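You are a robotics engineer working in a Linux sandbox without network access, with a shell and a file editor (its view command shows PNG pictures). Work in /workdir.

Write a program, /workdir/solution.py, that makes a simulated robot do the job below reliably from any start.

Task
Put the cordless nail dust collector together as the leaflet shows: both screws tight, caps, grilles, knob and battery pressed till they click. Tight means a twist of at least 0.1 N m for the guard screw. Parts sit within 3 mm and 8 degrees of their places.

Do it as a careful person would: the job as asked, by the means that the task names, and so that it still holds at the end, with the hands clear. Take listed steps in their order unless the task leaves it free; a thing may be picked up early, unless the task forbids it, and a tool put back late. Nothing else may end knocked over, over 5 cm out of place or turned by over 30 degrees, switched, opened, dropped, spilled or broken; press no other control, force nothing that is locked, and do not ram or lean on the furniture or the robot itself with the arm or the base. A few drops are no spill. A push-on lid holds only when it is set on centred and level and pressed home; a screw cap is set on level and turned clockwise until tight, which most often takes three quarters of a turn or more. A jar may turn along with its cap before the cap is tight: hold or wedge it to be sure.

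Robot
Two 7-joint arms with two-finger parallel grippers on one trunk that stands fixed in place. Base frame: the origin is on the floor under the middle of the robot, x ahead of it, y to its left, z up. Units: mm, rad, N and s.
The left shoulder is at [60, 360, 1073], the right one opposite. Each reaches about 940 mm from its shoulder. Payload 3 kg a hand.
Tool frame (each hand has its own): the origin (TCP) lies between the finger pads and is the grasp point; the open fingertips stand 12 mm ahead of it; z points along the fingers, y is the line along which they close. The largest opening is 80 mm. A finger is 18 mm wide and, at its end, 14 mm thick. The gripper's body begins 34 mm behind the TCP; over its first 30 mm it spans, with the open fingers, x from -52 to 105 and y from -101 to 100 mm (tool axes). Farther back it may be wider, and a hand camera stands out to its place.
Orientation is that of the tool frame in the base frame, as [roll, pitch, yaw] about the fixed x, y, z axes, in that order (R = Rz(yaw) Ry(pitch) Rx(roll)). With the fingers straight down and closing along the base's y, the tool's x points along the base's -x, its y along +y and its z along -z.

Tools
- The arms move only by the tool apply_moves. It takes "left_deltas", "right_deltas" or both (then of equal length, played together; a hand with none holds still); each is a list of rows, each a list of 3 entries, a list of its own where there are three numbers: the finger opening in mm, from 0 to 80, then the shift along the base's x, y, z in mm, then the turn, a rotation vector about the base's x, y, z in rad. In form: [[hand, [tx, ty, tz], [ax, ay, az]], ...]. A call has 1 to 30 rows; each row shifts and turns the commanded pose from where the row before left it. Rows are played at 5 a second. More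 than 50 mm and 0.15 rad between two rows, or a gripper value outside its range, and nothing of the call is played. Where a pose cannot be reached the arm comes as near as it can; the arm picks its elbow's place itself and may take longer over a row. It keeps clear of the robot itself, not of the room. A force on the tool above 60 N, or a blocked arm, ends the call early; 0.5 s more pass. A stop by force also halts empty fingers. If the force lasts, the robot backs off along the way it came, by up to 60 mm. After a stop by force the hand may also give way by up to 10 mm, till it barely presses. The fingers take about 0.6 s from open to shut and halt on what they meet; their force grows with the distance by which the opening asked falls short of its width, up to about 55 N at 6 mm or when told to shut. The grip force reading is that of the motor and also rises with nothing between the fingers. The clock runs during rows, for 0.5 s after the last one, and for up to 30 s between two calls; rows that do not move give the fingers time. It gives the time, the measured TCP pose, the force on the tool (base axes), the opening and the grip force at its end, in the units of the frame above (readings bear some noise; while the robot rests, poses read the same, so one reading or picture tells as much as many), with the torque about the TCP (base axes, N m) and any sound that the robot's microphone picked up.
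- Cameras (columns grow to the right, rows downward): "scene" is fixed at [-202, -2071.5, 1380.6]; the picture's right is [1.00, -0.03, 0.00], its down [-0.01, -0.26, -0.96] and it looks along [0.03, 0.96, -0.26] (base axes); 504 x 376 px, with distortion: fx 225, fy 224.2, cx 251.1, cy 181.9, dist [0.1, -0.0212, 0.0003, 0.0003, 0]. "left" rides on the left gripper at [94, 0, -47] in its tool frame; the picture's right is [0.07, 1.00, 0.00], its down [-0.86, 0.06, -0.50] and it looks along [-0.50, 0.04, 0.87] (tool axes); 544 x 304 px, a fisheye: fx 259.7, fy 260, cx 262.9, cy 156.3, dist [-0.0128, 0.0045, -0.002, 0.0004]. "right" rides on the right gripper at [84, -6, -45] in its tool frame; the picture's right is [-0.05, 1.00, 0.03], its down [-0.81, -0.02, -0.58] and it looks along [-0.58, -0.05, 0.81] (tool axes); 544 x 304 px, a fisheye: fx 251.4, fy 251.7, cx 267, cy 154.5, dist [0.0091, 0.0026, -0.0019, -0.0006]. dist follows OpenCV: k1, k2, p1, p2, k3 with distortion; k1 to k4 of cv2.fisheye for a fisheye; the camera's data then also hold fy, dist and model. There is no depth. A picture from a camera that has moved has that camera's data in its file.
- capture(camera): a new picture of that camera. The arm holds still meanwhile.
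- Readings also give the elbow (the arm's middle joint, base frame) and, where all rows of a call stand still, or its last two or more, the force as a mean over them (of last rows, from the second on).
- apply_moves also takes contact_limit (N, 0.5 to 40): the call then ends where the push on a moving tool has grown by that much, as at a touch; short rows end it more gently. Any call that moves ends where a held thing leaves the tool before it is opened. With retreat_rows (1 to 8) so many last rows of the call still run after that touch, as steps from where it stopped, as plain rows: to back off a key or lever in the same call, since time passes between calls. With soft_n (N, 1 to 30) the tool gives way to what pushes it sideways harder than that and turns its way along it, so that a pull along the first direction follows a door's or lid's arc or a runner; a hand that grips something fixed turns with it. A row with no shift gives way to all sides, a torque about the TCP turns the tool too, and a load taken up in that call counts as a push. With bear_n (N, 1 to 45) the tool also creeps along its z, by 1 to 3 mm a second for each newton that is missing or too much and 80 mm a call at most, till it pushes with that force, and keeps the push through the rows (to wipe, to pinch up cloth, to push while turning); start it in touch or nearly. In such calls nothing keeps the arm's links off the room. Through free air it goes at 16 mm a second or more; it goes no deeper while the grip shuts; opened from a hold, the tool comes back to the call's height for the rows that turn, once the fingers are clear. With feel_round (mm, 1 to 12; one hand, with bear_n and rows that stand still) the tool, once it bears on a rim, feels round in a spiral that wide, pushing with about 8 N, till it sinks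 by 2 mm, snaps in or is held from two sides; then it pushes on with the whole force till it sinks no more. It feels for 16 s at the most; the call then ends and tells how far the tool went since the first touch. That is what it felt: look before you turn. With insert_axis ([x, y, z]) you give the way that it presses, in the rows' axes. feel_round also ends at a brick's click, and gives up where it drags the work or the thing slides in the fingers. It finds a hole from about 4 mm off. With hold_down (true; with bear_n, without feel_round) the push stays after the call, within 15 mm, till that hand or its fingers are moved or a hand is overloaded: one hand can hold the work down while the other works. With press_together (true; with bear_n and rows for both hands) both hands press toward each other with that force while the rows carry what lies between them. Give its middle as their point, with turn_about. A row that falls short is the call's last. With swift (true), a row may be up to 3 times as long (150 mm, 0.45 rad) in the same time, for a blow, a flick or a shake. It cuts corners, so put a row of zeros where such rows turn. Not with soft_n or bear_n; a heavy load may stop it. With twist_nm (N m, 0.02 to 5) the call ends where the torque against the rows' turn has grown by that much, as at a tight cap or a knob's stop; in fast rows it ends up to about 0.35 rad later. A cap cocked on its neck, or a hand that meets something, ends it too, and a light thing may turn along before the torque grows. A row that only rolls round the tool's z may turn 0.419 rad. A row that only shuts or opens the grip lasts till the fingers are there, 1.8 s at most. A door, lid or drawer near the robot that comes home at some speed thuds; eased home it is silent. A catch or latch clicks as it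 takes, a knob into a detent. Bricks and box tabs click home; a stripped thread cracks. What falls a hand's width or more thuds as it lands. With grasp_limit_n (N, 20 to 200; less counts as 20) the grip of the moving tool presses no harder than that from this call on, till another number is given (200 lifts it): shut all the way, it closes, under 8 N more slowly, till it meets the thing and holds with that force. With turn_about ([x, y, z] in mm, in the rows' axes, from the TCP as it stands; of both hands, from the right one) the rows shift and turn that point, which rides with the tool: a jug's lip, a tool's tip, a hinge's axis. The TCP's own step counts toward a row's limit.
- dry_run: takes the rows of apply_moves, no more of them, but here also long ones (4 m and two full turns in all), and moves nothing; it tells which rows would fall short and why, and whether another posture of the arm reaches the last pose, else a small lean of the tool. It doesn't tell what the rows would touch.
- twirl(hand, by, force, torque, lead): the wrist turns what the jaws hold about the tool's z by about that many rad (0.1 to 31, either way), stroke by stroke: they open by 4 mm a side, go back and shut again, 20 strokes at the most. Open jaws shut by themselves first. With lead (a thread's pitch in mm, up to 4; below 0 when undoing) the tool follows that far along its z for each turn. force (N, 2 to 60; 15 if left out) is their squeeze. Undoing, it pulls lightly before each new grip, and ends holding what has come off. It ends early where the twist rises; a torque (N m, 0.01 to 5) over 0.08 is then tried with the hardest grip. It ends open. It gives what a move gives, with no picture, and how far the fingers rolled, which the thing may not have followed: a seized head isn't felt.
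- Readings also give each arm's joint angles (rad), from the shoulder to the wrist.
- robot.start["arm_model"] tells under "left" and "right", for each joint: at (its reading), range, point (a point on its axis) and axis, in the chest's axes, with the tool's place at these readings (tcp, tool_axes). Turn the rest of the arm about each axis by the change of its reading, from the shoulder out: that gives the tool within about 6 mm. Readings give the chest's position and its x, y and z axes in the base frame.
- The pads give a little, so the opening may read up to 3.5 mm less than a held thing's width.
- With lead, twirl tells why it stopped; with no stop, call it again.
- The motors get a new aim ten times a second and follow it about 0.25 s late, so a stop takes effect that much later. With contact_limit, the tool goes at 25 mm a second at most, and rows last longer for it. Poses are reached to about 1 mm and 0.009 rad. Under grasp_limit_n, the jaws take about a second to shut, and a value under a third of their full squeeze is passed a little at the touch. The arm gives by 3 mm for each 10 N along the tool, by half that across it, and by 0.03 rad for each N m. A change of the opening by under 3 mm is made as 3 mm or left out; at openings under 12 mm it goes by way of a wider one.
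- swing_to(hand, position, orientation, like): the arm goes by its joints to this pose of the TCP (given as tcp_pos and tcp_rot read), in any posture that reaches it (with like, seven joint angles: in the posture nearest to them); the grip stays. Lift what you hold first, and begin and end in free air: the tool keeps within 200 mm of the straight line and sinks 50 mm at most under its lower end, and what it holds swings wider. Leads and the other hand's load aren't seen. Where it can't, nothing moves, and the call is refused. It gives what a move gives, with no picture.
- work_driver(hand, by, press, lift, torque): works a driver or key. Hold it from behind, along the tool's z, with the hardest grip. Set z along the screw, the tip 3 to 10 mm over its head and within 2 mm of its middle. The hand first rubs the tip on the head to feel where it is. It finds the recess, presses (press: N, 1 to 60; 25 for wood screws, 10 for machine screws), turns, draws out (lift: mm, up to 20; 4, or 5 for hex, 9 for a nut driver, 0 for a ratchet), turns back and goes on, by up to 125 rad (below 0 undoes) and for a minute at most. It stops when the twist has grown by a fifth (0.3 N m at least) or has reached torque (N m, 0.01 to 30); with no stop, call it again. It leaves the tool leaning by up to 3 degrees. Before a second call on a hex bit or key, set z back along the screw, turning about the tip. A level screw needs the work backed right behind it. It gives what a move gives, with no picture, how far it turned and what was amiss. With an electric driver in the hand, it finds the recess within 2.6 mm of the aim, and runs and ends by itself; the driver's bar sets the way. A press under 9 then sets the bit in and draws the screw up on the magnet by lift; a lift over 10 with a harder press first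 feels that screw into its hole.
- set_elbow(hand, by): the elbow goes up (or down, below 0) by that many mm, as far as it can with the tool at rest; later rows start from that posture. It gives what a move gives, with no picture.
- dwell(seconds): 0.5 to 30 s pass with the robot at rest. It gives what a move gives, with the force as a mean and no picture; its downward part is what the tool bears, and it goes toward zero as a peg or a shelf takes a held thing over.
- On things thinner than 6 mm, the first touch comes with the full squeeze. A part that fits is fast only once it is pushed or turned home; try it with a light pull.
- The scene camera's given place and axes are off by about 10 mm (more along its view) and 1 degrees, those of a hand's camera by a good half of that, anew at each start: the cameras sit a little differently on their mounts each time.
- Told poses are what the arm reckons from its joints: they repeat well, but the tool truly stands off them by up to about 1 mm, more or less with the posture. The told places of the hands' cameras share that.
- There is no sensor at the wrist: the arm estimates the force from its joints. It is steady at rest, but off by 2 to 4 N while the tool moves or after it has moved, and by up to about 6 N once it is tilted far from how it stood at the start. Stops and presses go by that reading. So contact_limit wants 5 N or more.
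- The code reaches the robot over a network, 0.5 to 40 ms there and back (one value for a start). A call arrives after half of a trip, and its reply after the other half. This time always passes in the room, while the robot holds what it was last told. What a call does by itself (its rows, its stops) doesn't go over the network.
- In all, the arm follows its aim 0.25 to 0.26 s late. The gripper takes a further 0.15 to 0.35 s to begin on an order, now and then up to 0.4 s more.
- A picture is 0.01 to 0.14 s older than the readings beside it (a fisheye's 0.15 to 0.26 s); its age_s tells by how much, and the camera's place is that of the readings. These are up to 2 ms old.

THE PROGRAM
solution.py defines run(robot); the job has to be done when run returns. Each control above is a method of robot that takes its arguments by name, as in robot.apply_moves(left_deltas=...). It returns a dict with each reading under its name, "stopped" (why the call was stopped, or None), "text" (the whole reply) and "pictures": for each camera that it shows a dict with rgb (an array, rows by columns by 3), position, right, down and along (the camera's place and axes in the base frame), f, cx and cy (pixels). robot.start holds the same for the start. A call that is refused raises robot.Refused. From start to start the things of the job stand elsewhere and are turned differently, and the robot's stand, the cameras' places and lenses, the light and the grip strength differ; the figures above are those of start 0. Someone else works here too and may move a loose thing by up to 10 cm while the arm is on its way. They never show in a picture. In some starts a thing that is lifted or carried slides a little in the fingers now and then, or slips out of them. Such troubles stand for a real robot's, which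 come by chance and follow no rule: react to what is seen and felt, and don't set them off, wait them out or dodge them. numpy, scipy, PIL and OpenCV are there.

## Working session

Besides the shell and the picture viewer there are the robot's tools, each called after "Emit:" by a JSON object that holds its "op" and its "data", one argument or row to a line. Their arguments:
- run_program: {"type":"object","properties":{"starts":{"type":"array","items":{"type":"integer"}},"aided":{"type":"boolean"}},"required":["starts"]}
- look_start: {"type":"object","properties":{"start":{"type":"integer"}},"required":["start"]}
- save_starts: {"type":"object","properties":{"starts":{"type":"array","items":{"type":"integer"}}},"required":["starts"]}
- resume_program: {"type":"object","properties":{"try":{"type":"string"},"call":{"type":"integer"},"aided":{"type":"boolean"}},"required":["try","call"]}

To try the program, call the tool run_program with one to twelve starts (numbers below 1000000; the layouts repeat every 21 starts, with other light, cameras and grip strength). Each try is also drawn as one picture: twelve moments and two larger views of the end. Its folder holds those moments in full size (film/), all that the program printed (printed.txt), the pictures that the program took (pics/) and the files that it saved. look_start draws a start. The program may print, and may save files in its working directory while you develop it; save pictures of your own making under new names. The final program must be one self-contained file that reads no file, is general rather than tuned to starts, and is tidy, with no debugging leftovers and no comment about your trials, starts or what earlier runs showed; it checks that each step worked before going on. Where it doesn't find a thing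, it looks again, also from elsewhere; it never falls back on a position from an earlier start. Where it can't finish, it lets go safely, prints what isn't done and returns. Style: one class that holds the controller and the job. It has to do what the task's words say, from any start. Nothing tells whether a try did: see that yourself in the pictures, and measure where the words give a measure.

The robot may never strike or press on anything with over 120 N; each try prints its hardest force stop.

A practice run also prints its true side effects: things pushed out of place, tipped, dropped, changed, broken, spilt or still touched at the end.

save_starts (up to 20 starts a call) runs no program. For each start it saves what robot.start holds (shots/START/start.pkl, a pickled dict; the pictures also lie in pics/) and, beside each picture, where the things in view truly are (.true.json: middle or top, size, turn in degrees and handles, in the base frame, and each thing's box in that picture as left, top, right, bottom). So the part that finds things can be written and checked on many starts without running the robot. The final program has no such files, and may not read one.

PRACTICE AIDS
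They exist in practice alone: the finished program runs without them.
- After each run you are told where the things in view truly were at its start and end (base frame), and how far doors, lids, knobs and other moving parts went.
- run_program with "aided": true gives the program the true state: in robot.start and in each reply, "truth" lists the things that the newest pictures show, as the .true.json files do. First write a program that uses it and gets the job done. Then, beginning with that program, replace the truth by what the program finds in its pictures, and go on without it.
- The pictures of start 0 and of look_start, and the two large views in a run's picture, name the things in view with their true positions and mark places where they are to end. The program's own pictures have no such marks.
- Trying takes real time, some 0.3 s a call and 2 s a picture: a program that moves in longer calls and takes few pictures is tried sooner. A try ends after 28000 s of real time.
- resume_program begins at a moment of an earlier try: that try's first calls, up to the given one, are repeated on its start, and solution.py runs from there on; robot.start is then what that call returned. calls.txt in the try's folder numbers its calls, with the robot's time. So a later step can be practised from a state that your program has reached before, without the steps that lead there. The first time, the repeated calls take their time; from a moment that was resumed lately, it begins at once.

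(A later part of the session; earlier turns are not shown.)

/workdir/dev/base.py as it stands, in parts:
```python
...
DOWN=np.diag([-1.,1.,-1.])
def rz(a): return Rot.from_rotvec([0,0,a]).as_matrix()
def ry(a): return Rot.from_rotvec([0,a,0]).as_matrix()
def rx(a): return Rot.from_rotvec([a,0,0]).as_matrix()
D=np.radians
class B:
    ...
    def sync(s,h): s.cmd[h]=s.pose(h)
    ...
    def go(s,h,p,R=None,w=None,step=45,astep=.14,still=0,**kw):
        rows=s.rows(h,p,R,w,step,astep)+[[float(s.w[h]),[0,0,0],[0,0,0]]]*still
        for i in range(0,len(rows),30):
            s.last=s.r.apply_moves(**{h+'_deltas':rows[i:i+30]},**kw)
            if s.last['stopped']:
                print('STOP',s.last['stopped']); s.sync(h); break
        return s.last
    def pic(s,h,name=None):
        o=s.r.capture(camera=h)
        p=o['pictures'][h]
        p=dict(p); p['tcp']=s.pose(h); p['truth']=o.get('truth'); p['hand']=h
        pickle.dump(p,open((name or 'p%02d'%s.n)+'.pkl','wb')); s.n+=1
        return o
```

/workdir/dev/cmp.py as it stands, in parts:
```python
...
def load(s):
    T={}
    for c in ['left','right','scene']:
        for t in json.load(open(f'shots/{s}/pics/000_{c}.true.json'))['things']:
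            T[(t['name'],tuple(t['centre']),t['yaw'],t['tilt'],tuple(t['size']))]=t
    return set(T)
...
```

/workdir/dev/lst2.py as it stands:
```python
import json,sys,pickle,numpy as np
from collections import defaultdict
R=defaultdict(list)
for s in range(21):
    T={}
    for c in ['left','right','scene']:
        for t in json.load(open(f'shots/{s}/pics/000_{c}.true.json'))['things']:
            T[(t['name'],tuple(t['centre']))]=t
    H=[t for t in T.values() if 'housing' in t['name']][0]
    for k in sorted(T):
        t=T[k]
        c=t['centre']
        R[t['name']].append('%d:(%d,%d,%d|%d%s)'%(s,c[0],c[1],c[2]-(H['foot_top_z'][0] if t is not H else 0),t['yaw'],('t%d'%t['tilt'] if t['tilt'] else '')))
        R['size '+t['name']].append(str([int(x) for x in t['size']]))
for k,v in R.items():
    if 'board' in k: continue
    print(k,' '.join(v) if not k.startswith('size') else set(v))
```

```bash
cd /workdir
cat dev/base.py > solution.py; cat >> solution.py <<'E'
def run(robot):
    b=B(robot)
    things=robot.start['truth']
    def find(n,k=0): return sorted([t for t in things if n in t['name']],key=lambda t:t['centre'][0])[k]
    def look(h,n,k=0,views=((-30,0,75,0,0),(-45,0,50,-20,0))):
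        t=find(n,k); c=np.array(t['centre'])
        for i,(dx,dy,dz,pitch,yaw) in enumerate(views):
            p,_=b.cmd[h]
            if i==0:
                b.go(h,[p[0],p[1],900]); b.go(h,[c[0]+dx,c[1]+dy,900],rz(D(yaw))@ry(D(pitch))@DOWN)
            o=b.go(h,c+[dx,dy,dz],rz(D(yaw))@ry(D(pitch))@DOWN)
            if 'out of reach' in o['text']: b.sync(h); print('reach',n,i)
            b.pic(h,n.replace(' ','_')+'%d_%d'%(k,i))
    V=((-10,0,55,20,0),(-10,0,40,-25,0))
    look('right','battery',views=V+((0,0,50,-20,80),(0,0,50,-20,-80)))
    look('right','screw',views=((0,0,30,10,0),(0,0,25,-15,0),(0,0,35,-10,70)))
    look('right','knob',views=V)
    look('right','cartridge',views=V)
    look('right','grille',views=((-10,0,55,0,0),(-25,0,40,-25,0)))
    b.go('right',[500,-400,1000],DOWN)
    look('left','wheel',views=V)
    look('left','cap',views=V)
    look('left','fan guard',views=((-10,0,90,0,0),(-35,0,50,-25,0)))
    look('left','rest',views=((-10,0,90,0,0),(-50,0,50,-25,0)))
E
```

```text
(no output)
```

Emit:
{"op": "run_program", "data": {
  "starts": [3],
  "aided": true
}}

```text
start 3: the program ran to its end; ended at 67 s after 61 calls; force stops 0; side effects: none; picture: runs/006_start3/film.png
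truly, at the start (base frame, mm): fan guard middle [829.0, 135.0, 749.0], turned 89.0 degrees; fan wheel middle [708.0, 255.0, 746.0], turned -27.0 degrees; filter cartridge middle [816.0, -457.0, 747.0], turned -66.0 degrees; fan wheel middle [731.0, 170.0, 746.0], turned 7.0 degrees; filter cartridge middle [670.0, -454.0, 747.0], turned -174.0 degrees; wrist rest middle [623.0, 182.0, 756.0], turned 125.0 degrees; hub cap middle [582.0, 73.0, 742.0], turned -62.0 degrees; filter grille middle [888.0, -542.0, 743.0], turned -93.0 degrees; hub cap middle [635.0, -303.0, 742.0], turned -128.0 degrees; guard screw middle [584.0, -81.0, 742.0], turned -7.0 degrees; filter grille middle [808.0, -337.0, 743.0], turned -125.0 degrees; speed knob middle [583.0, -50.0, 745.0], turned -144.0 degrees; battery pack middle [588.0, -261.0, 747.0], turned 166.0 degrees; cross screwdriver middle [611.0, -434.0, 753.0], turned -90.0 degrees; dust collector housing middle [731.0, -144.0, 764.0], turned -90.0 degrees; dust collector board middle [726.0, -144.0, 739.0], turned -90.0 degrees
truly, at the end (base frame, mm): fan guard middle [829.0, 135.0, 749.0], turned 89.0 degrees; fan wheel middle [708.0, 255.0, 746.0], turned -27.0 degrees; filter cartridge middle [816.0, -457.0, 747.0], turned -66.0 degrees; fan wheel middle [731.0, 170.0, 746.0], turned 7.0 degrees; filter cartridge middle [670.0, -454.0, 747.0], turned -174.0 degrees; wrist rest middle [623.0, 182.0, 756.0], turned 125.0 degrees; hub cap middle [582.0, 73.0, 742.0], turned -62.0 degrees; filter grille middle [888.0, -542.0, 743.0], turned -93.0 degrees; hub cap middle [635.0, -303.0, 742.0], turned -128.0 degrees; guard screw middle [584.0, -82.0, 741.0], turned -47.0 degrees; filter grille middle [808.0, -337.0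, 743.0], turned -125.0 degrees; speed knob middle [583.0, -49.0, 745.0], turned -143.0 degrees; battery pack middle [588.0, -261.0, 747.0], turned 166.0 degrees; cross screwdriver middle [611.0, -434.0, 753.0], turned -90.0 degrees; dust collector housing middle [731.0, -144.0, 764.0], turned -90.0 degrees; dust collector board middle [726.0, -144.0, 739.0], turned -90.0 degrees
```

```bash
cd /workdir; cat runs/006_start3/printed.txt; cat > dev/pk.py <<'E'
import sys,cv2,numpy as np,pickle
# pk.py scale cols x0 x1 y0 y1 files...  (pictures are shown turned by 180 deg)
sc,cols=float(sys.argv[1]),int(sys.argv[2]); x0,x1,y0,y1=map(int,sys.argv[3:7])
ims=[]
for f in sys.argv[7:]:
    im=pickle.load(open(f,'rb'))['rgb'][:,:,::-1] if f.endswith('pkl') else cv2.imread(f)
    im=np.ascontiguousarray(im[y0:y1,x0:x1][::-1,::-1])
    im=cv2.resize(im,None,fx=sc,fy=sc,interpolation=cv2.INTER_CUBIC)
    cv2.putText(im,f.split('/')[-1][:-4],(3,14),0,.5,(0,255,255),1)
    ims.append(im)
h=max(i.shape[0] for i in ims);w=max(i.shape[1] for i in ims)
rows=(len(ims)+cols-1)//cols
M=np.zeros((h*rows,w*cols,3),np.uint8)
for k,i in enumerate(ims):
    M[k//cols*h:k//cols*h+i.shape[0],k%cols*w:k%cols*w+i.shape[1]]=i
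cv2.imwrite('/workdir/v/a.png',M)
E
cd runs/006_start3; python3 ../../dev/pk.py 2 3 120 420 40 304 battery*.pkl screw*.pkl knob*.pkl
```

```text
(no output)
```

View /workdir/v/a.png

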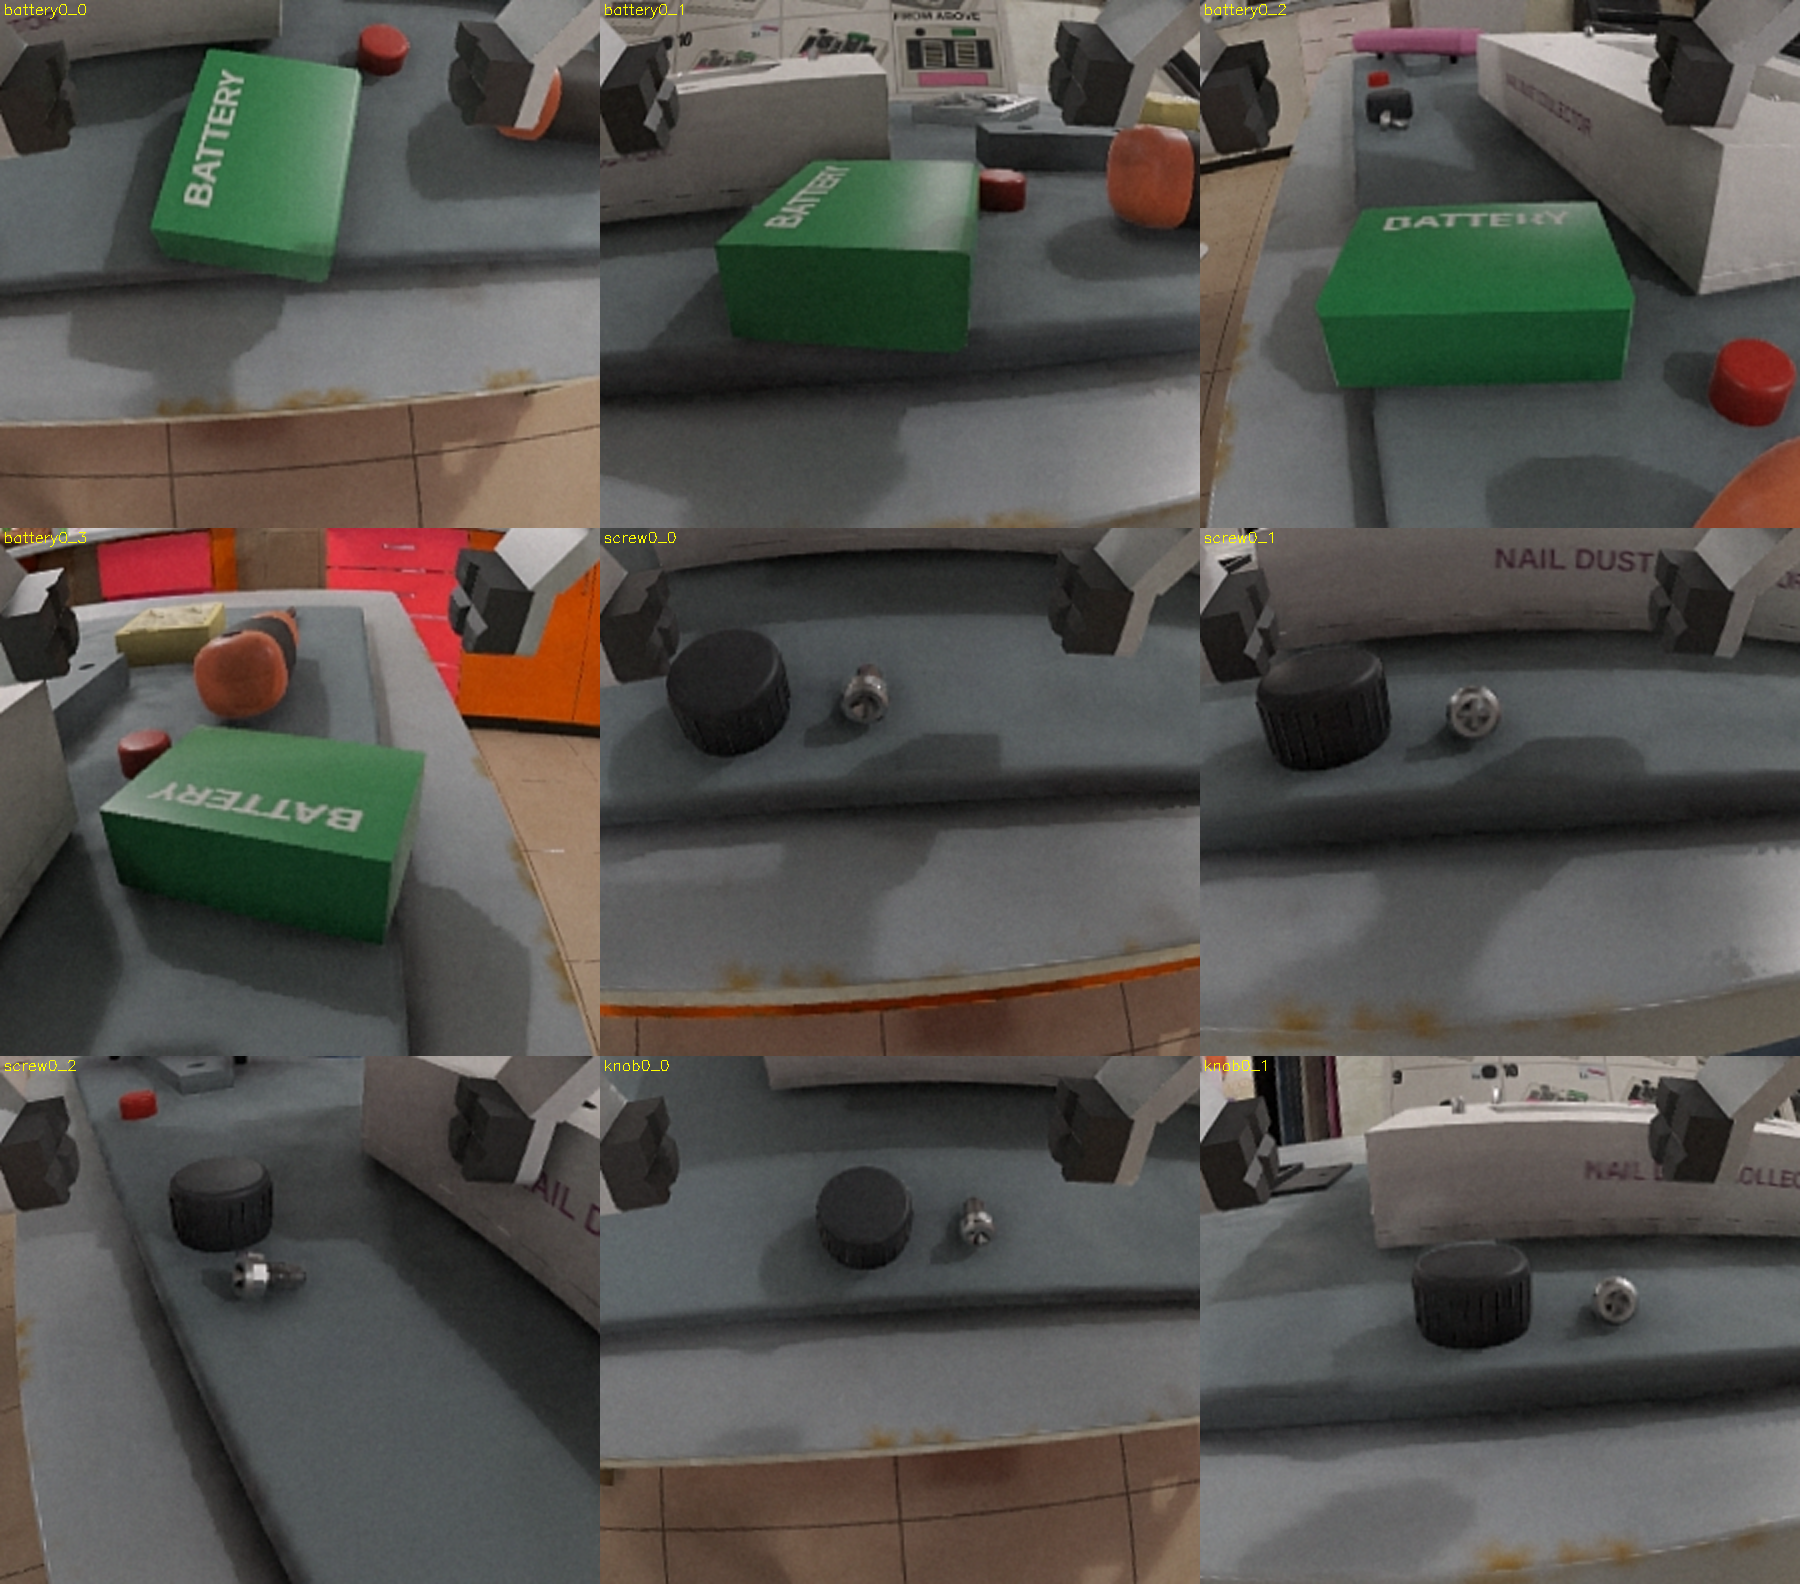

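```bash
cd /workdir/runs/006_start3; python3 ../../dev/pk.py 1.6 3 70 470 40 304 cartridge*.pkl grille*.pkl wheel*.pkl cap*1.pkl fan_g*.pkl rest*.pkl
```

```text
(no output)
```

View /workdir/v/a.png

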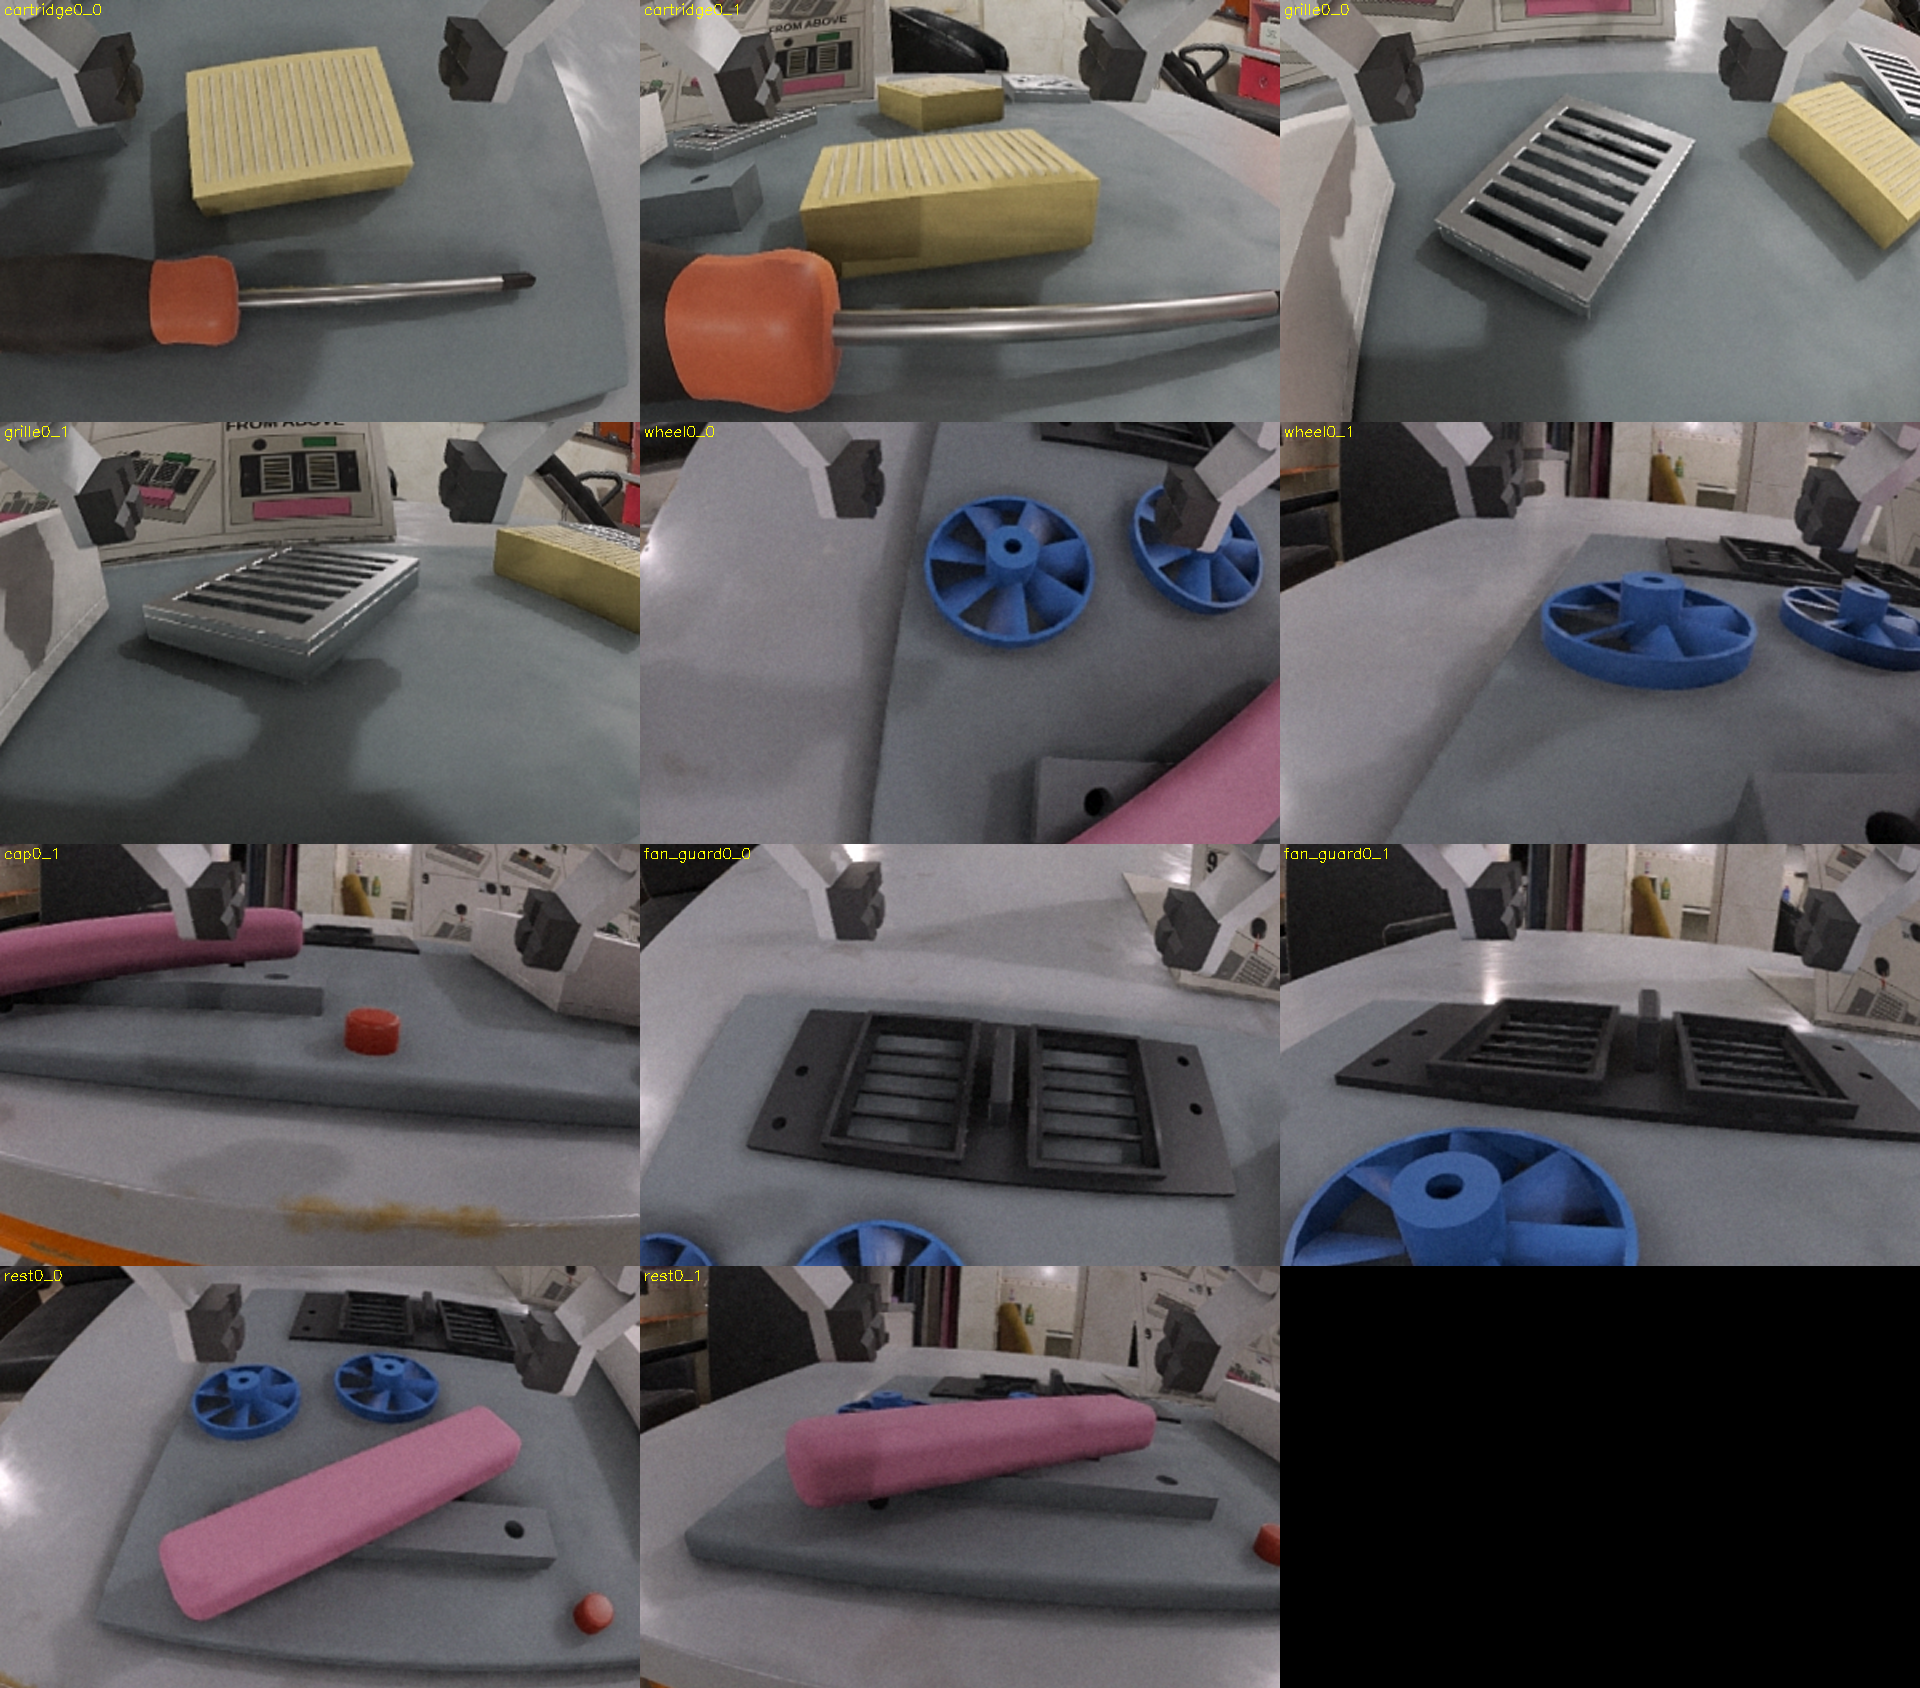

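```bash
cd /workdir; cat dev/base.py > solution.py; cat >> solution.py <<'E'
def run(robot):
    t0=time.time()
    b=B(robot)
    things=robot.start['truth']
    c=np.array([t for t in things if 'housing' in t['name']][0]['centre'])
    def go(h,p,R,**k):
        o=b.go(h,p,R,still=2,**k)
        if 'out of reach' in o['text']: b.sync(h); print('reach',h,p,[l for l in o['text'].split('\n') if 'reach' in l])
    go('right',[600,-160,1050],rz(D(0))@DOWN)
    go('left',[600,60,1000],rz(D(-90))@ry(D(-55))@DOWN)
    b.pic('left','hand0')
    go('right',[600,-160,1050],rz(D(-90))@DOWN,w=10)
    b.pic('left','hand1')
    go('right',[600,-160,1050],rx(D(50))@DOWN,w=40)
    b.pic('left','hand2')
    go('right',[600,-160,1050],DOWN,w=80)
    go('left',[500,350,1050],DOWN)
    k=0
    for dx,dy,dz,pitch,roll,yaw in [(0,0,140,0,0,0),(0,0,90,15,0,0),(-40,0,90,-20,0,0),(0,0,130,0,0,80),(0,0,130,0,0,-70),(0,-60,120,0,25,0),(-30,30,120,0,-20,0),(-20,0,130,0,0,170),(0,70,70,0,0,30),(0,-70,70,10,0,0),(60,0,70,0,0,0)]:
        go('right',c+[dx,dy,dz],rz(D(yaw))@rx(D(roll))@ry(D(pitch))@DOWN) if yaw<150 else (go('right',c+[dx,dy,dz],rz(D(80))@DOWN),go('right',c+[dx,dy,dz],rz(D(yaw))@DOWN))
        b.pic('right','h%02d'%k);k+=1
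        print(k,b.last['right_joint angles'],b.last["right joints allow a turn about the tool's z of"])
    for w in (40,20,0):
        go('right',c+[-30,0,70],DOWN,w=w); go('right',None,None); b.pic('right','w%02d'%w); print(b.last['right_width'])
    go('right',c+[170,90,170],ry(-D(35))@DOWN,w=80)
    b.pic('right','leaf0')
    go('right',c+[190,-60,150],ry(-D(35))@DOWN,w=80)
    b.pic('right','leaf1')
    print(robot.dry_run(right_deltas=[[80,[200,0,0],[0,0,0]]]))
    print('real',time.time()-t0)
E
```

```text
(no output)
```

Emit:
{"op": "run_program", "data": {
  "starts": [3,9],
  "aided": true
}}

```text
start 3: the program ran to its end; ended at 62 s after 46 calls; force stops 0; side effects: none; picture: runs/007_start3/film.png
truly, at the start (base frame, mm): fan guard middle [829.0, 135.0, 749.0], turned 89.0 degrees; fan wheel middle [708.0, 255.0, 746.0], turned -27.0 degrees; filter cartridge middle [816.0, -457.0, 747.0], turned -66.0 degrees; fan wheel middle [731.0, 170.0, 746.0], turned 7.0 degrees; filter cartridge middle [670.0, -454.0, 747.0], turned -174.0 degrees; wrist rest middle [623.0, 182.0, 756.0], turned 125.0 degrees; hub cap middle [582.0, 73.0, 742.0], turned -62.0 degrees; filter grille middle [888.0, -542.0, 743.0], turned -93.0 degrees; hub cap middle [635.0, -303.0, 742.0], turned -128.0 degrees; guard screw middle [584.0, -81.0, 742.0], turned -7.0 degrees; filter grille middle [808.0, -337.0, 743.0], turned -125.0 degrees; speed knob middle [583.0, -50.0, 745.0], turned -144.0 degrees; battery pack middle [588.0, -261.0, 747.0], turned 166.0 degrees; cross screwdriver middle [611.0, -434.0, 753.0], turned -90.0 degrees; dust collector housing middle [731.0, -144.0, 764.0], turned -90.0 degrees; dust collector board middle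 [726.0, -144.0, 739.0], turned -90.0 degrees
truly, at the end (base frame, mm): fan guard middle [829.0, 135.0, 749.0], turned 89.0 degrees; filter cartridge middle [816.0, -457.0, 747.0], turned -66.0 degrees; filter cartridge middle [670.0, -454.0, 747.0], turned -174.0 degrees; wrist rest middle [623.0, 182.0, 756.0], turned 125.0 degrees; guard screw middle [864.0, -101.0, 742.0], turned 31.0 degrees; filter grille middle [888.0, -542.0, 743.0], turned -93.0 degrees; hub cap middle [635.0, -303.0, 742.0], turned -128.0 degrees; guard screw middle [584.0, -81.0, 742.0], turned -7.0 degrees; filter grille middle [808.0, -337.0, 743.0], turned -125.0 degrees; speed knob middle [583.0, -50.0, 745.0], turned -144.0 degrees; battery pack middle [588.0, -261.0, 747.0], turned 166.0 degrees; dust collector leaflet middle [1039.0, -195.0, 858.0], turned -90.0 degrees; dust collector housing middle [731.0, -144.0, 764.0], turned -90.0 degrees; dust collector board middle [726.0, -144.0, 739.0], turned -90.0 degrees; cross screwdriver middle [611.0, -434.0, 753.0], turned -90.0 degrees
by 166.0 mm and 0.0 rad; no clear posture reaches the last pose from here)', 'right hand would fall short': 'row 1 (row 1: the arm is stretched; short by 166.0 mm and 0.0 rad; no clear posture reaches the last pose from here)', 'truth': [{'name': 'fan guard', 'centre': [829.0, 135.0, 749.0], 'size': [212.0, 86.0, 24.0], 'yaw': 89.0, 'tilt': 0, 'foot_top_z': [737.0, 761.0]}, {'name': 'filter cartridge', 'centre': [816.0, -457.0, 747.0], 'size': [50.0, 70.0, 20.0], 'yaw': -66.0, 'tilt': 0, 'foot_top_z': [737.0, 757.0]}, {'name': 'filter cartridge', 'centre': [670.0, -454.0, 747.0], 'size': [50.0, 70.0, 20.0], 'yaw': -174.0, 'tilt': 0, 'foot_top_z': [737.0, 757.0]}, {'name': 'wrist rest', 'centre':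 [623.0, 182.0, 756.0], 'size': [170.0, 34.0, 33.0], 'yaw': 125.0, 'tilt': 0, 'foot_top_z': [739.0, 772.0]}, {'name': 'guard screw', 'centre': [864.0, -101.0, 742.0], 'size': [11.0, 11.0, 15.0], 'yaw': 31.0, 'tilt': 74, 'foot_top_z': [734.0, 749.0]}, {'name': 'filter grille', 'centre': [888.0, -542.0, 743.0], 'size': [56.0, 76.0, 11.0], 'yaw': -93.0, 'tilt': 0, 'foot_top_z': [737.0, 748.0]}, {'name': 'hub cap', 'centre': [635.0, -303.0, 742.0], 'size': [17.0, 17.0, 10.0], 'yaw': -128.0, 'tilt': 0, 'foot_top_z': [737.0, 747.0]}, {'name': 'guard screw', 'centre': [584.0, -81.0, 742.0], 'size': [11.0, 11.0, 15.0], 'yaw': -7.0, 'tilt': 74, 'foot_top_z': [734.0, 749.0]}, {'name': 'filter grille', 'centre': [808.0, -337.0, 743.0], 'size': [56.0, 76.0, 11.0], 'yaw': -125.0, 'tilt': 0, 'foot_top_z': [737.0, 748.0]}, {'name': 'speed knob', 'centre': [583.0, -50.0, 745.0], 'size': [26.0, 26.0, 16.0], 'yaw': -144.0, 'tilt': 0, 'foot_top_z': [737.0, 753.0]}, {'name': 'battery pack', 'centre': [588.0, -261.0, 747.0], 'size': [60.0, 20.0, 46.0], 'yaw': 166.0, 'tilt': 90, 'foot_top_z': [737.0, 757.0]}, {'name': 'dust collector leaflet', 'centre': [1039.0, -195.0, 858.0], 'size': [420.0, 193.0, 265.0], 'yaw': -90.0, 'tilt': 0, 'foot_top_z': [725.0, 991.0]}, {'name': 'dust collector housing', 'centre': [731.0, -144.0, 764.0], 'size': [250.0, 176.0, 53.0], 'yaw': -90.0, 'tilt': 0, 'foot_top_z': [737.0, 790.0]}, {'name': 'dust collector board', 'centre': [726.0, -144.0, 739.0], 'size': [880.0, 330.0, 28.0], 'yaw': -90.0, 'tilt': 0, 'foot_top_z': [725.0, 753.0]}, {'name': 'cross screwdriver', 'centre': [611.0, -434.0, 753.0], 'size': [204.0, 34.0, 31.0], 'yaw': -90.0, 'tilt': 0, 'foot_top_z': [737.0, 768.0], 'handles': [[611.0, -378.0, 752.0]]}], 'pictures': {}}
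real 57.37853169441223

start 9: the program ran to its end; ended at 62 s after 46 calls; force stops 0; side effects: none; picture: runs/007_start9/film.png
truly, at the start (base frame, mm): fan guard middle [807.0, 122.0, 743.0], turned -90.0 degrees; fan wheel middle [703.0, 270.0, 740.0], turned 74.0 degrees; filter cartridge middle [859.0, -461.0, 741.0], turned 149.0 degrees; fan wheel middle [691.0, 91.0, 740.0], turned 136.0 degrees; filter cartridge middle [733.0, -447.0, 741.0], turned -17.0 degrees; wrist rest middle [569.0, 173.0, 747.0], turned 71.0 degrees; hub cap middle [646.0, 43.0, 736.0], turned 74.0 degrees; filter grille middle [820.0, -599.0, 737.0], turned 34.0 degrees; hub cap middle [592.0, 37.0, 736.0], turned 137.0 degrees; guard screw middle [683.0, -453.0, 735.0], turned -56.0 degrees; filter grille middle [714.0, -605.0, 736.0], turned 126.0 degrees; speed knob middle [596.0, -138.0, 739.0], turned -24.0 degrees; battery pack middle [586.0, -262.0, 741.0], turned 177.0 degrees; cross screwdriver middle [597.0, -449.0, 747.0], turned -91.0 degrees; dust collector housing middle [719.0, -161.0, 758.0], turned -91.0 degrees; dust collector board middle [714.0, -161.0, 733.0], turned -91.0 degrees
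truly, at the end (base frame, mm): fan guard middle [807.0, 122.0, 743.0], turned -90.0 degrees; filter cartridge middle [859.0, -461.0, 741.0], turned 149.0 degrees; filter cartridge middle [733.0, -447.0, 741.0], turned -17.0 degrees; wrist rest middle [569.0, 173.0, 747.0], turned 71.0 degrees; hub cap middle [646.0, 43.0, 736.0], turned 74.0 degrees; filter grille middle [820.0, -599.0, 737.0], turned 34.0 degrees; hub cap middle [592.0, 37.0, 736.0], turned 137.0 degrees; filter grille middle [714.0, -605.0, 736.0], turned 126.0 degrees; speed knob middle [596.0, -138.0, 739.0], turned -24.0 degrees; battery pack middle [586.0, -262.0, 741.0], turned 177.0 degrees; dust collector leaflet middle [1023.0, -71.0, 852.0], turned -90.0 degrees; dust collector housing middle [719.0, -161.0, 758.0], turned -91.0 degrees; dust collector board middle [714.0, -161.0, 733.0], turned -91.0 degrees; cross screwdriver middle [597.0, -449.0, 747.0], turned -91.0 degrees
5, -0.023, 0.93, 0.283] [2.094, -4.189]
40.0
20.0
0.0
{'stopped': None, 'text': 'right hand would fall short: row 1 (row 1: the arm is stretched; short by 151.0 mm and 0.0 rad; no clear posture reaches the last pose from here)', 'right hand would fall short': 'row 1 (row 1: the arm is stretched; short by 151.0 mm and 0.0 rad; no clear posture reaches the last pose from here)', 'truth': [{'name': 'fan guard', 'centre': [807.0, 122.0, 743.0], 'size': [212.0, 86.0, 24.0], 'yaw': -90.0, 'tilt': 0, 'foot_top_z': [731.0, 755.0]}, {'name': 'filter cartridge', 'centre': [859.0, -461.0, 741.0], 'size': [50.0, 70.0, 20.0], 'yaw': 149.0, 'tilt': 0, 'foot_top_z': [731.0, 751.0]}, {'name': 'filter cartridge', 'centre': [733.0, -447.0, 741.0], 'size': [50.0, 70.0, 20.0], 'yaw': -17.0, 'tilt': 0, 'foot_top_z': [731.0, 751.0]}, {'name':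 'wrist rest', 'centre': [569.0, 173.0, 747.0], 'size': [170.0, 34.0, 33.0], 'yaw': 71.0, 'tilt': 33, 'foot_top_z': [724.0, 770.0]}, {'name': 'hub cap', 'centre': [646.0, 43.0, 736.0], 'size': [17.0, 17.0, 10.0], 'yaw': 74.0, 'tilt': 0, 'foot_top_z': [731.0, 741.0]}, {'name': 'filter grille', 'centre': [820.0, -599.0, 737.0], 'size': [56.0, 76.0, 11.0], 'yaw': 34.0, 'tilt': 0, 'foot_top_z': [731.0, 742.0]}, {'name': 'hub cap', 'centre': [592.0, 37.0, 736.0], 'size': [17.0, 17.0, 10.0], 'yaw': 137.0, 'tilt': 0, 'foot_top_z': [731.0, 741.0]}, {'name': 'filter grille', 'centre': [714.0, -605.0, 736.0], 'size': [56.0, 76.0, 11.0], 'yaw': 126.0, 'tilt': 14, 'foot_top_z': [719.0, 752.0]}, {'name': 'speed knob', 'centre': [596.0, -138.0, 739.0], 'size': [26.0, 26.0, 16.0], 'yaw': -24.0, 'tilt': 0, 'foot_top_z': [731.0, 747.0]}, {'name': 'battery pack', 'centre': [586.0, -262.0, 741.0], 'size': [60.0, 20.0, 46.0], 'yaw': 177.0, 'tilt': 90, 'foot_top_z': [731.0, 751.0]}, {'name': 'dust collector leaflet', 'centre': [1023.0, -71.0, 852.0], 'size': [420.0, 193.0, 265.0], 'yaw': -90.0, 'tilt': 0, 'foot_top_z': [719.0, 985.0]}, {'name': 'dust collector housing', 'centre': [719.0, -161.0, 758.0], 'size': [250.0, 176.0, 53.0], 'yaw': -91.0, 'tilt': 0, 'foot_top_z': [731.0, 784.0]}, {'name': 'dust collector board', 'centre': [714.0, -161.0, 733.0], 'size': [880.0, 330.0, 28.0], 'yaw': -91.0, 'tilt': 0, 'foot_top_z': [719.0, 747.0]}, {'name': 'cross screwdriver', 'centre': [597.0, -449.0, 747.0], 'size': [204.0, 34.0, 31.0], 'yaw': -91.0, 'tilt': 0, 'foot_top_z': [731.0, 762.0], 'handles': [[597.0, -393.0, 746.0]]}], 'pictures': {}}
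real 56.726316690444946
```

```bash
cd /workdir; ls runs; cat runs/*8_start*/printed.txt; tail -1 runs/007*/printed.txt; cd runs/008_start*; python3 ../../dev/pk.py 1.8 2 0 544 0 304 hand*.pkl w00.pkl leaf*.pkl
```

```text
003_start2
004_start2
006_start3
007_start3
007_start9cat: 'runs/*8_start*/printed.txt': No such file or directory
tail: option used in invalid context -- 1
bash: cd: runs/008_start*: No such file or directory
python3.13: can't open file '/workdir/../../dev/pk.py': [Errno 2] No such file or directory
```

View /workdir/v/a.png

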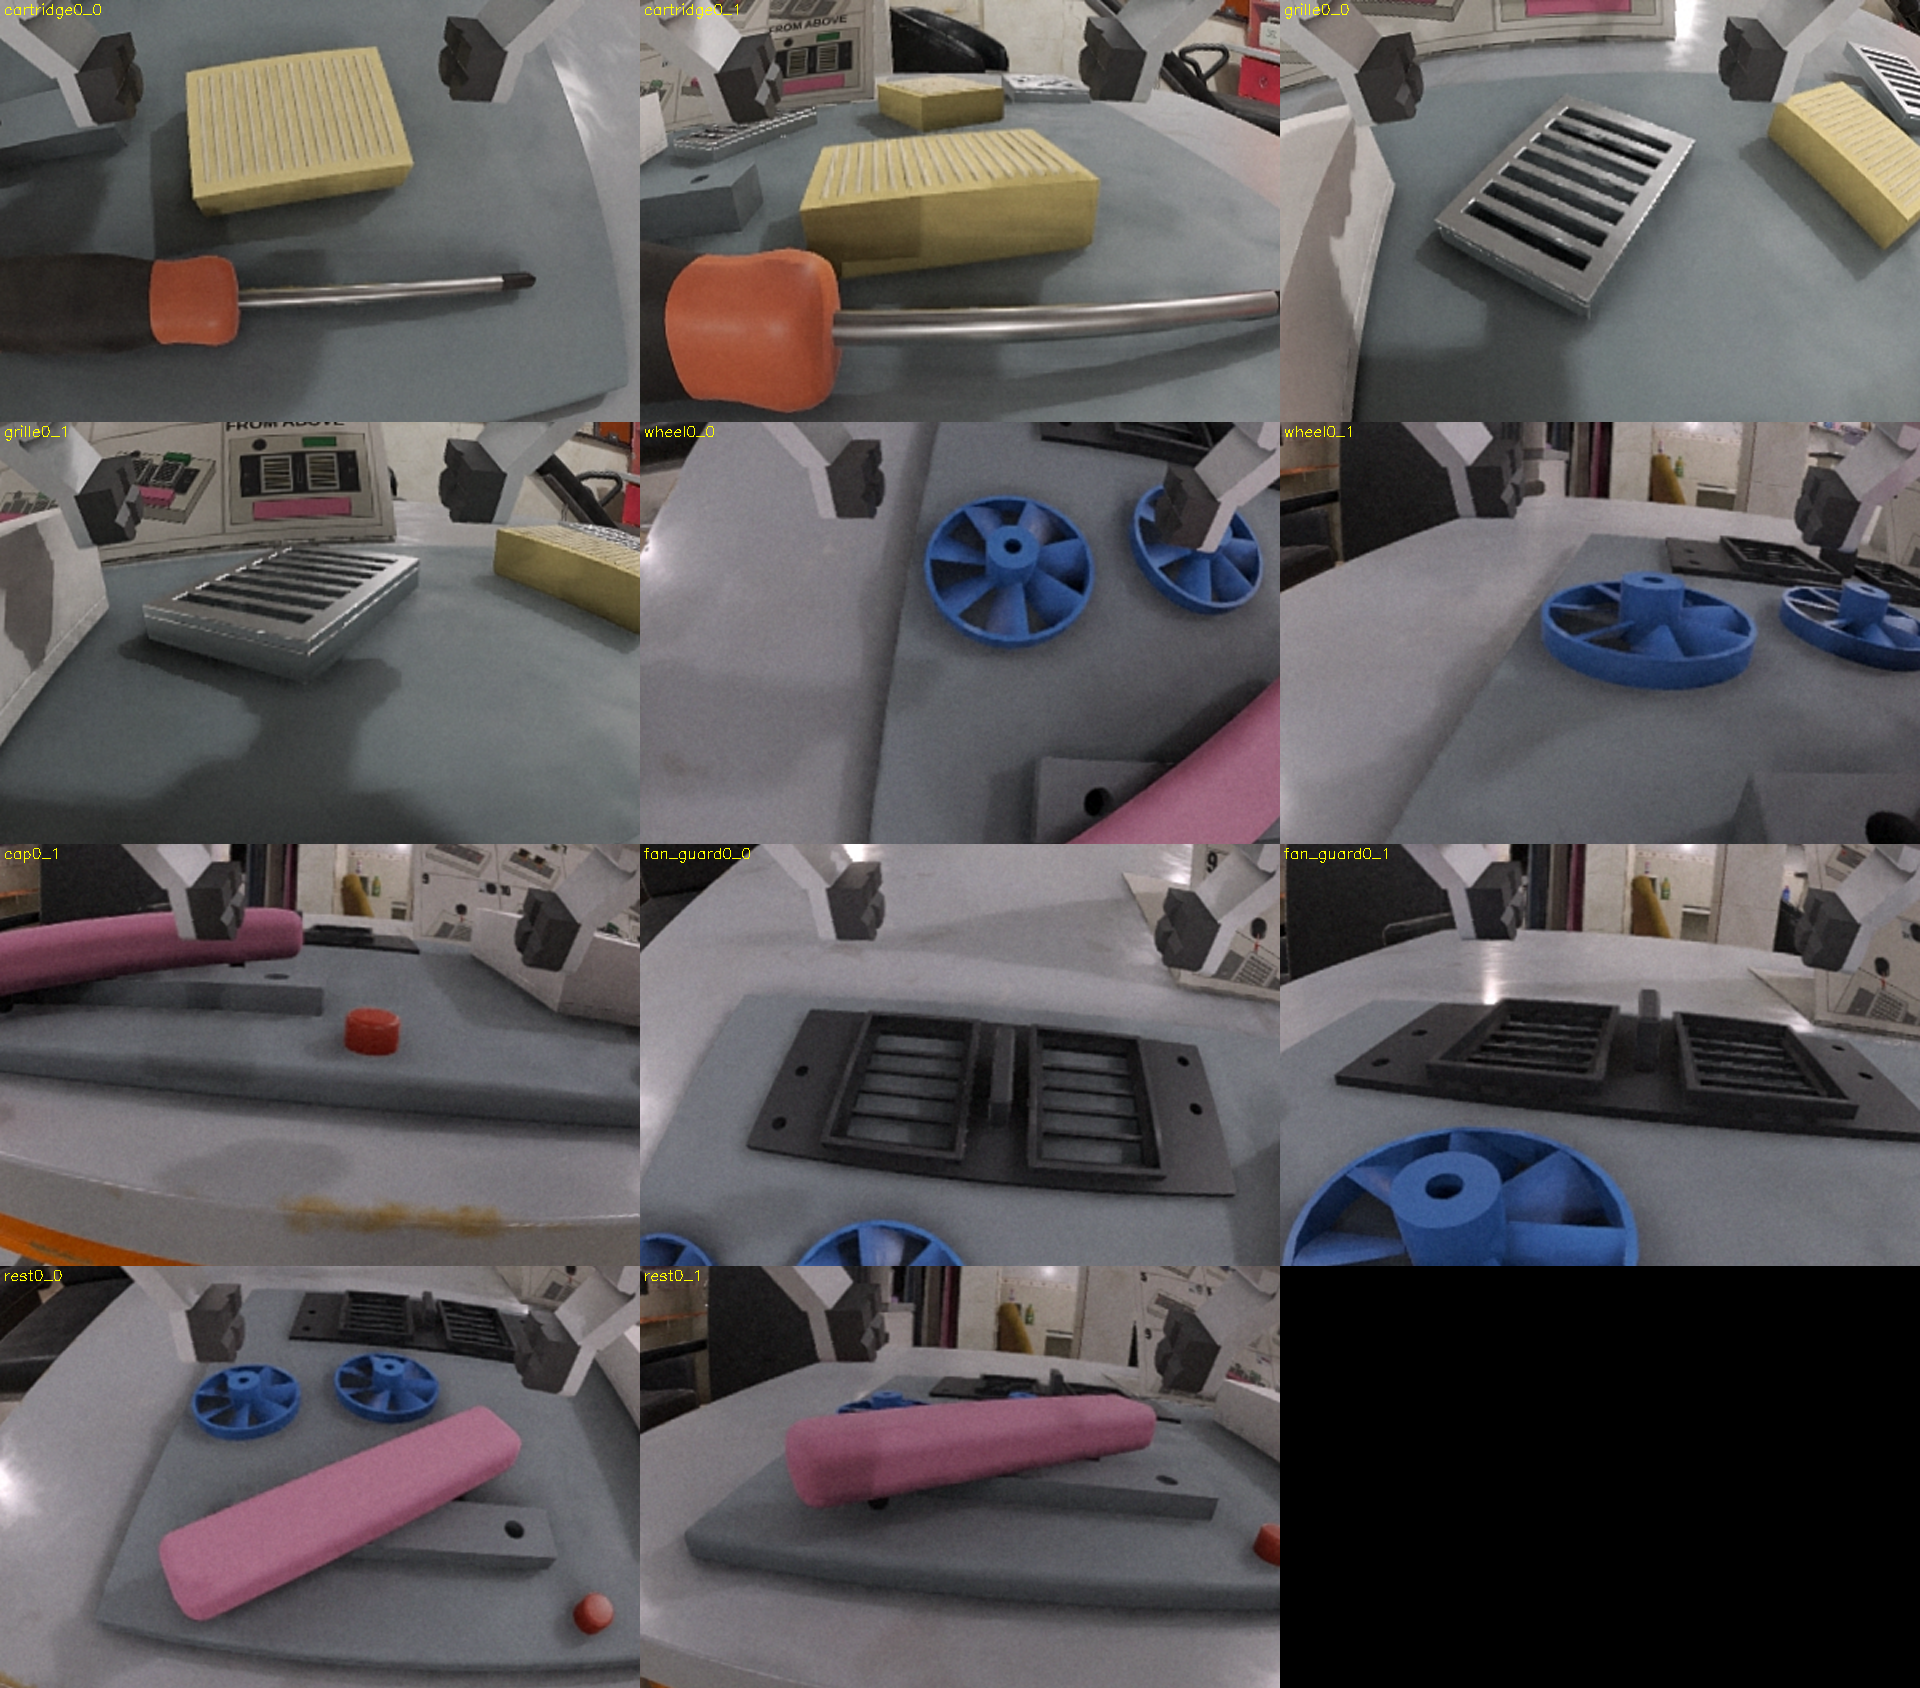

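```bash
cd /workdir/runs/007_start9; cut -c1-200 printed.txt; python3 ../../dev/pk.py 1.7 2 0 544 0 304 hand*.pkl w00.pkl leaf*.pkl
```

```text
1 [0.267, 0.618, 0.031, 1.634, -0.024, 0.89, 0.304] [2.269, -4.363]
2 [0.234, 0.848, 0.058, 1.33, 0.028, 1.216, 0.262] [2.094, -4.189]
3 [0.44, 0.541, -0.138, 2.063, -0.195, 0.213, 0.518] [2.443, -4.712]
4 [-0.003, 0.663, 0.351, 1.639, -0.276, 0.885, -0.941] [3.665, -2.967]
5 [0.398, 0.639, -0.124, 1.634, 0.098, 0.876, 1.459] [1.047, -5.585]
6 [-0.178, 0.632, 0.351, 1.763, 0.34, 0.756, -0.143] [2.443, -4.189]
7 [0.45, 0.677, -0.035, 1.576, -0.339, 1.065, 0.616] [2.094, -4.538]
8 [-0.222, 0.679, 0.607, 1.717, -0.48, 0.895, -2.379] [5.236, -1.396]
9 [0.283, 0.806, 0.129, 1.511, -0.127, 0.831, -0.059] [2.618, -4.014]
10 [0.161, 0.768, 0.031, 1.538, 0.012, 1.009, 0.182] [2.269, -4.189]
11 [0.255, 0.918, 0.023, 1.295, -0.023, 0.93, 0.283] [2.094, -4.189]
40.0
20.0
0.0
{'stopped': None, 'text': 'right hand would fall short: row 1 (row 1: the arm is stretched; short by 151.0 mm and 0.0 rad; no clear posture reaches the last pose from here)', 'right hand would fall sh
real 56.726316690444946
```

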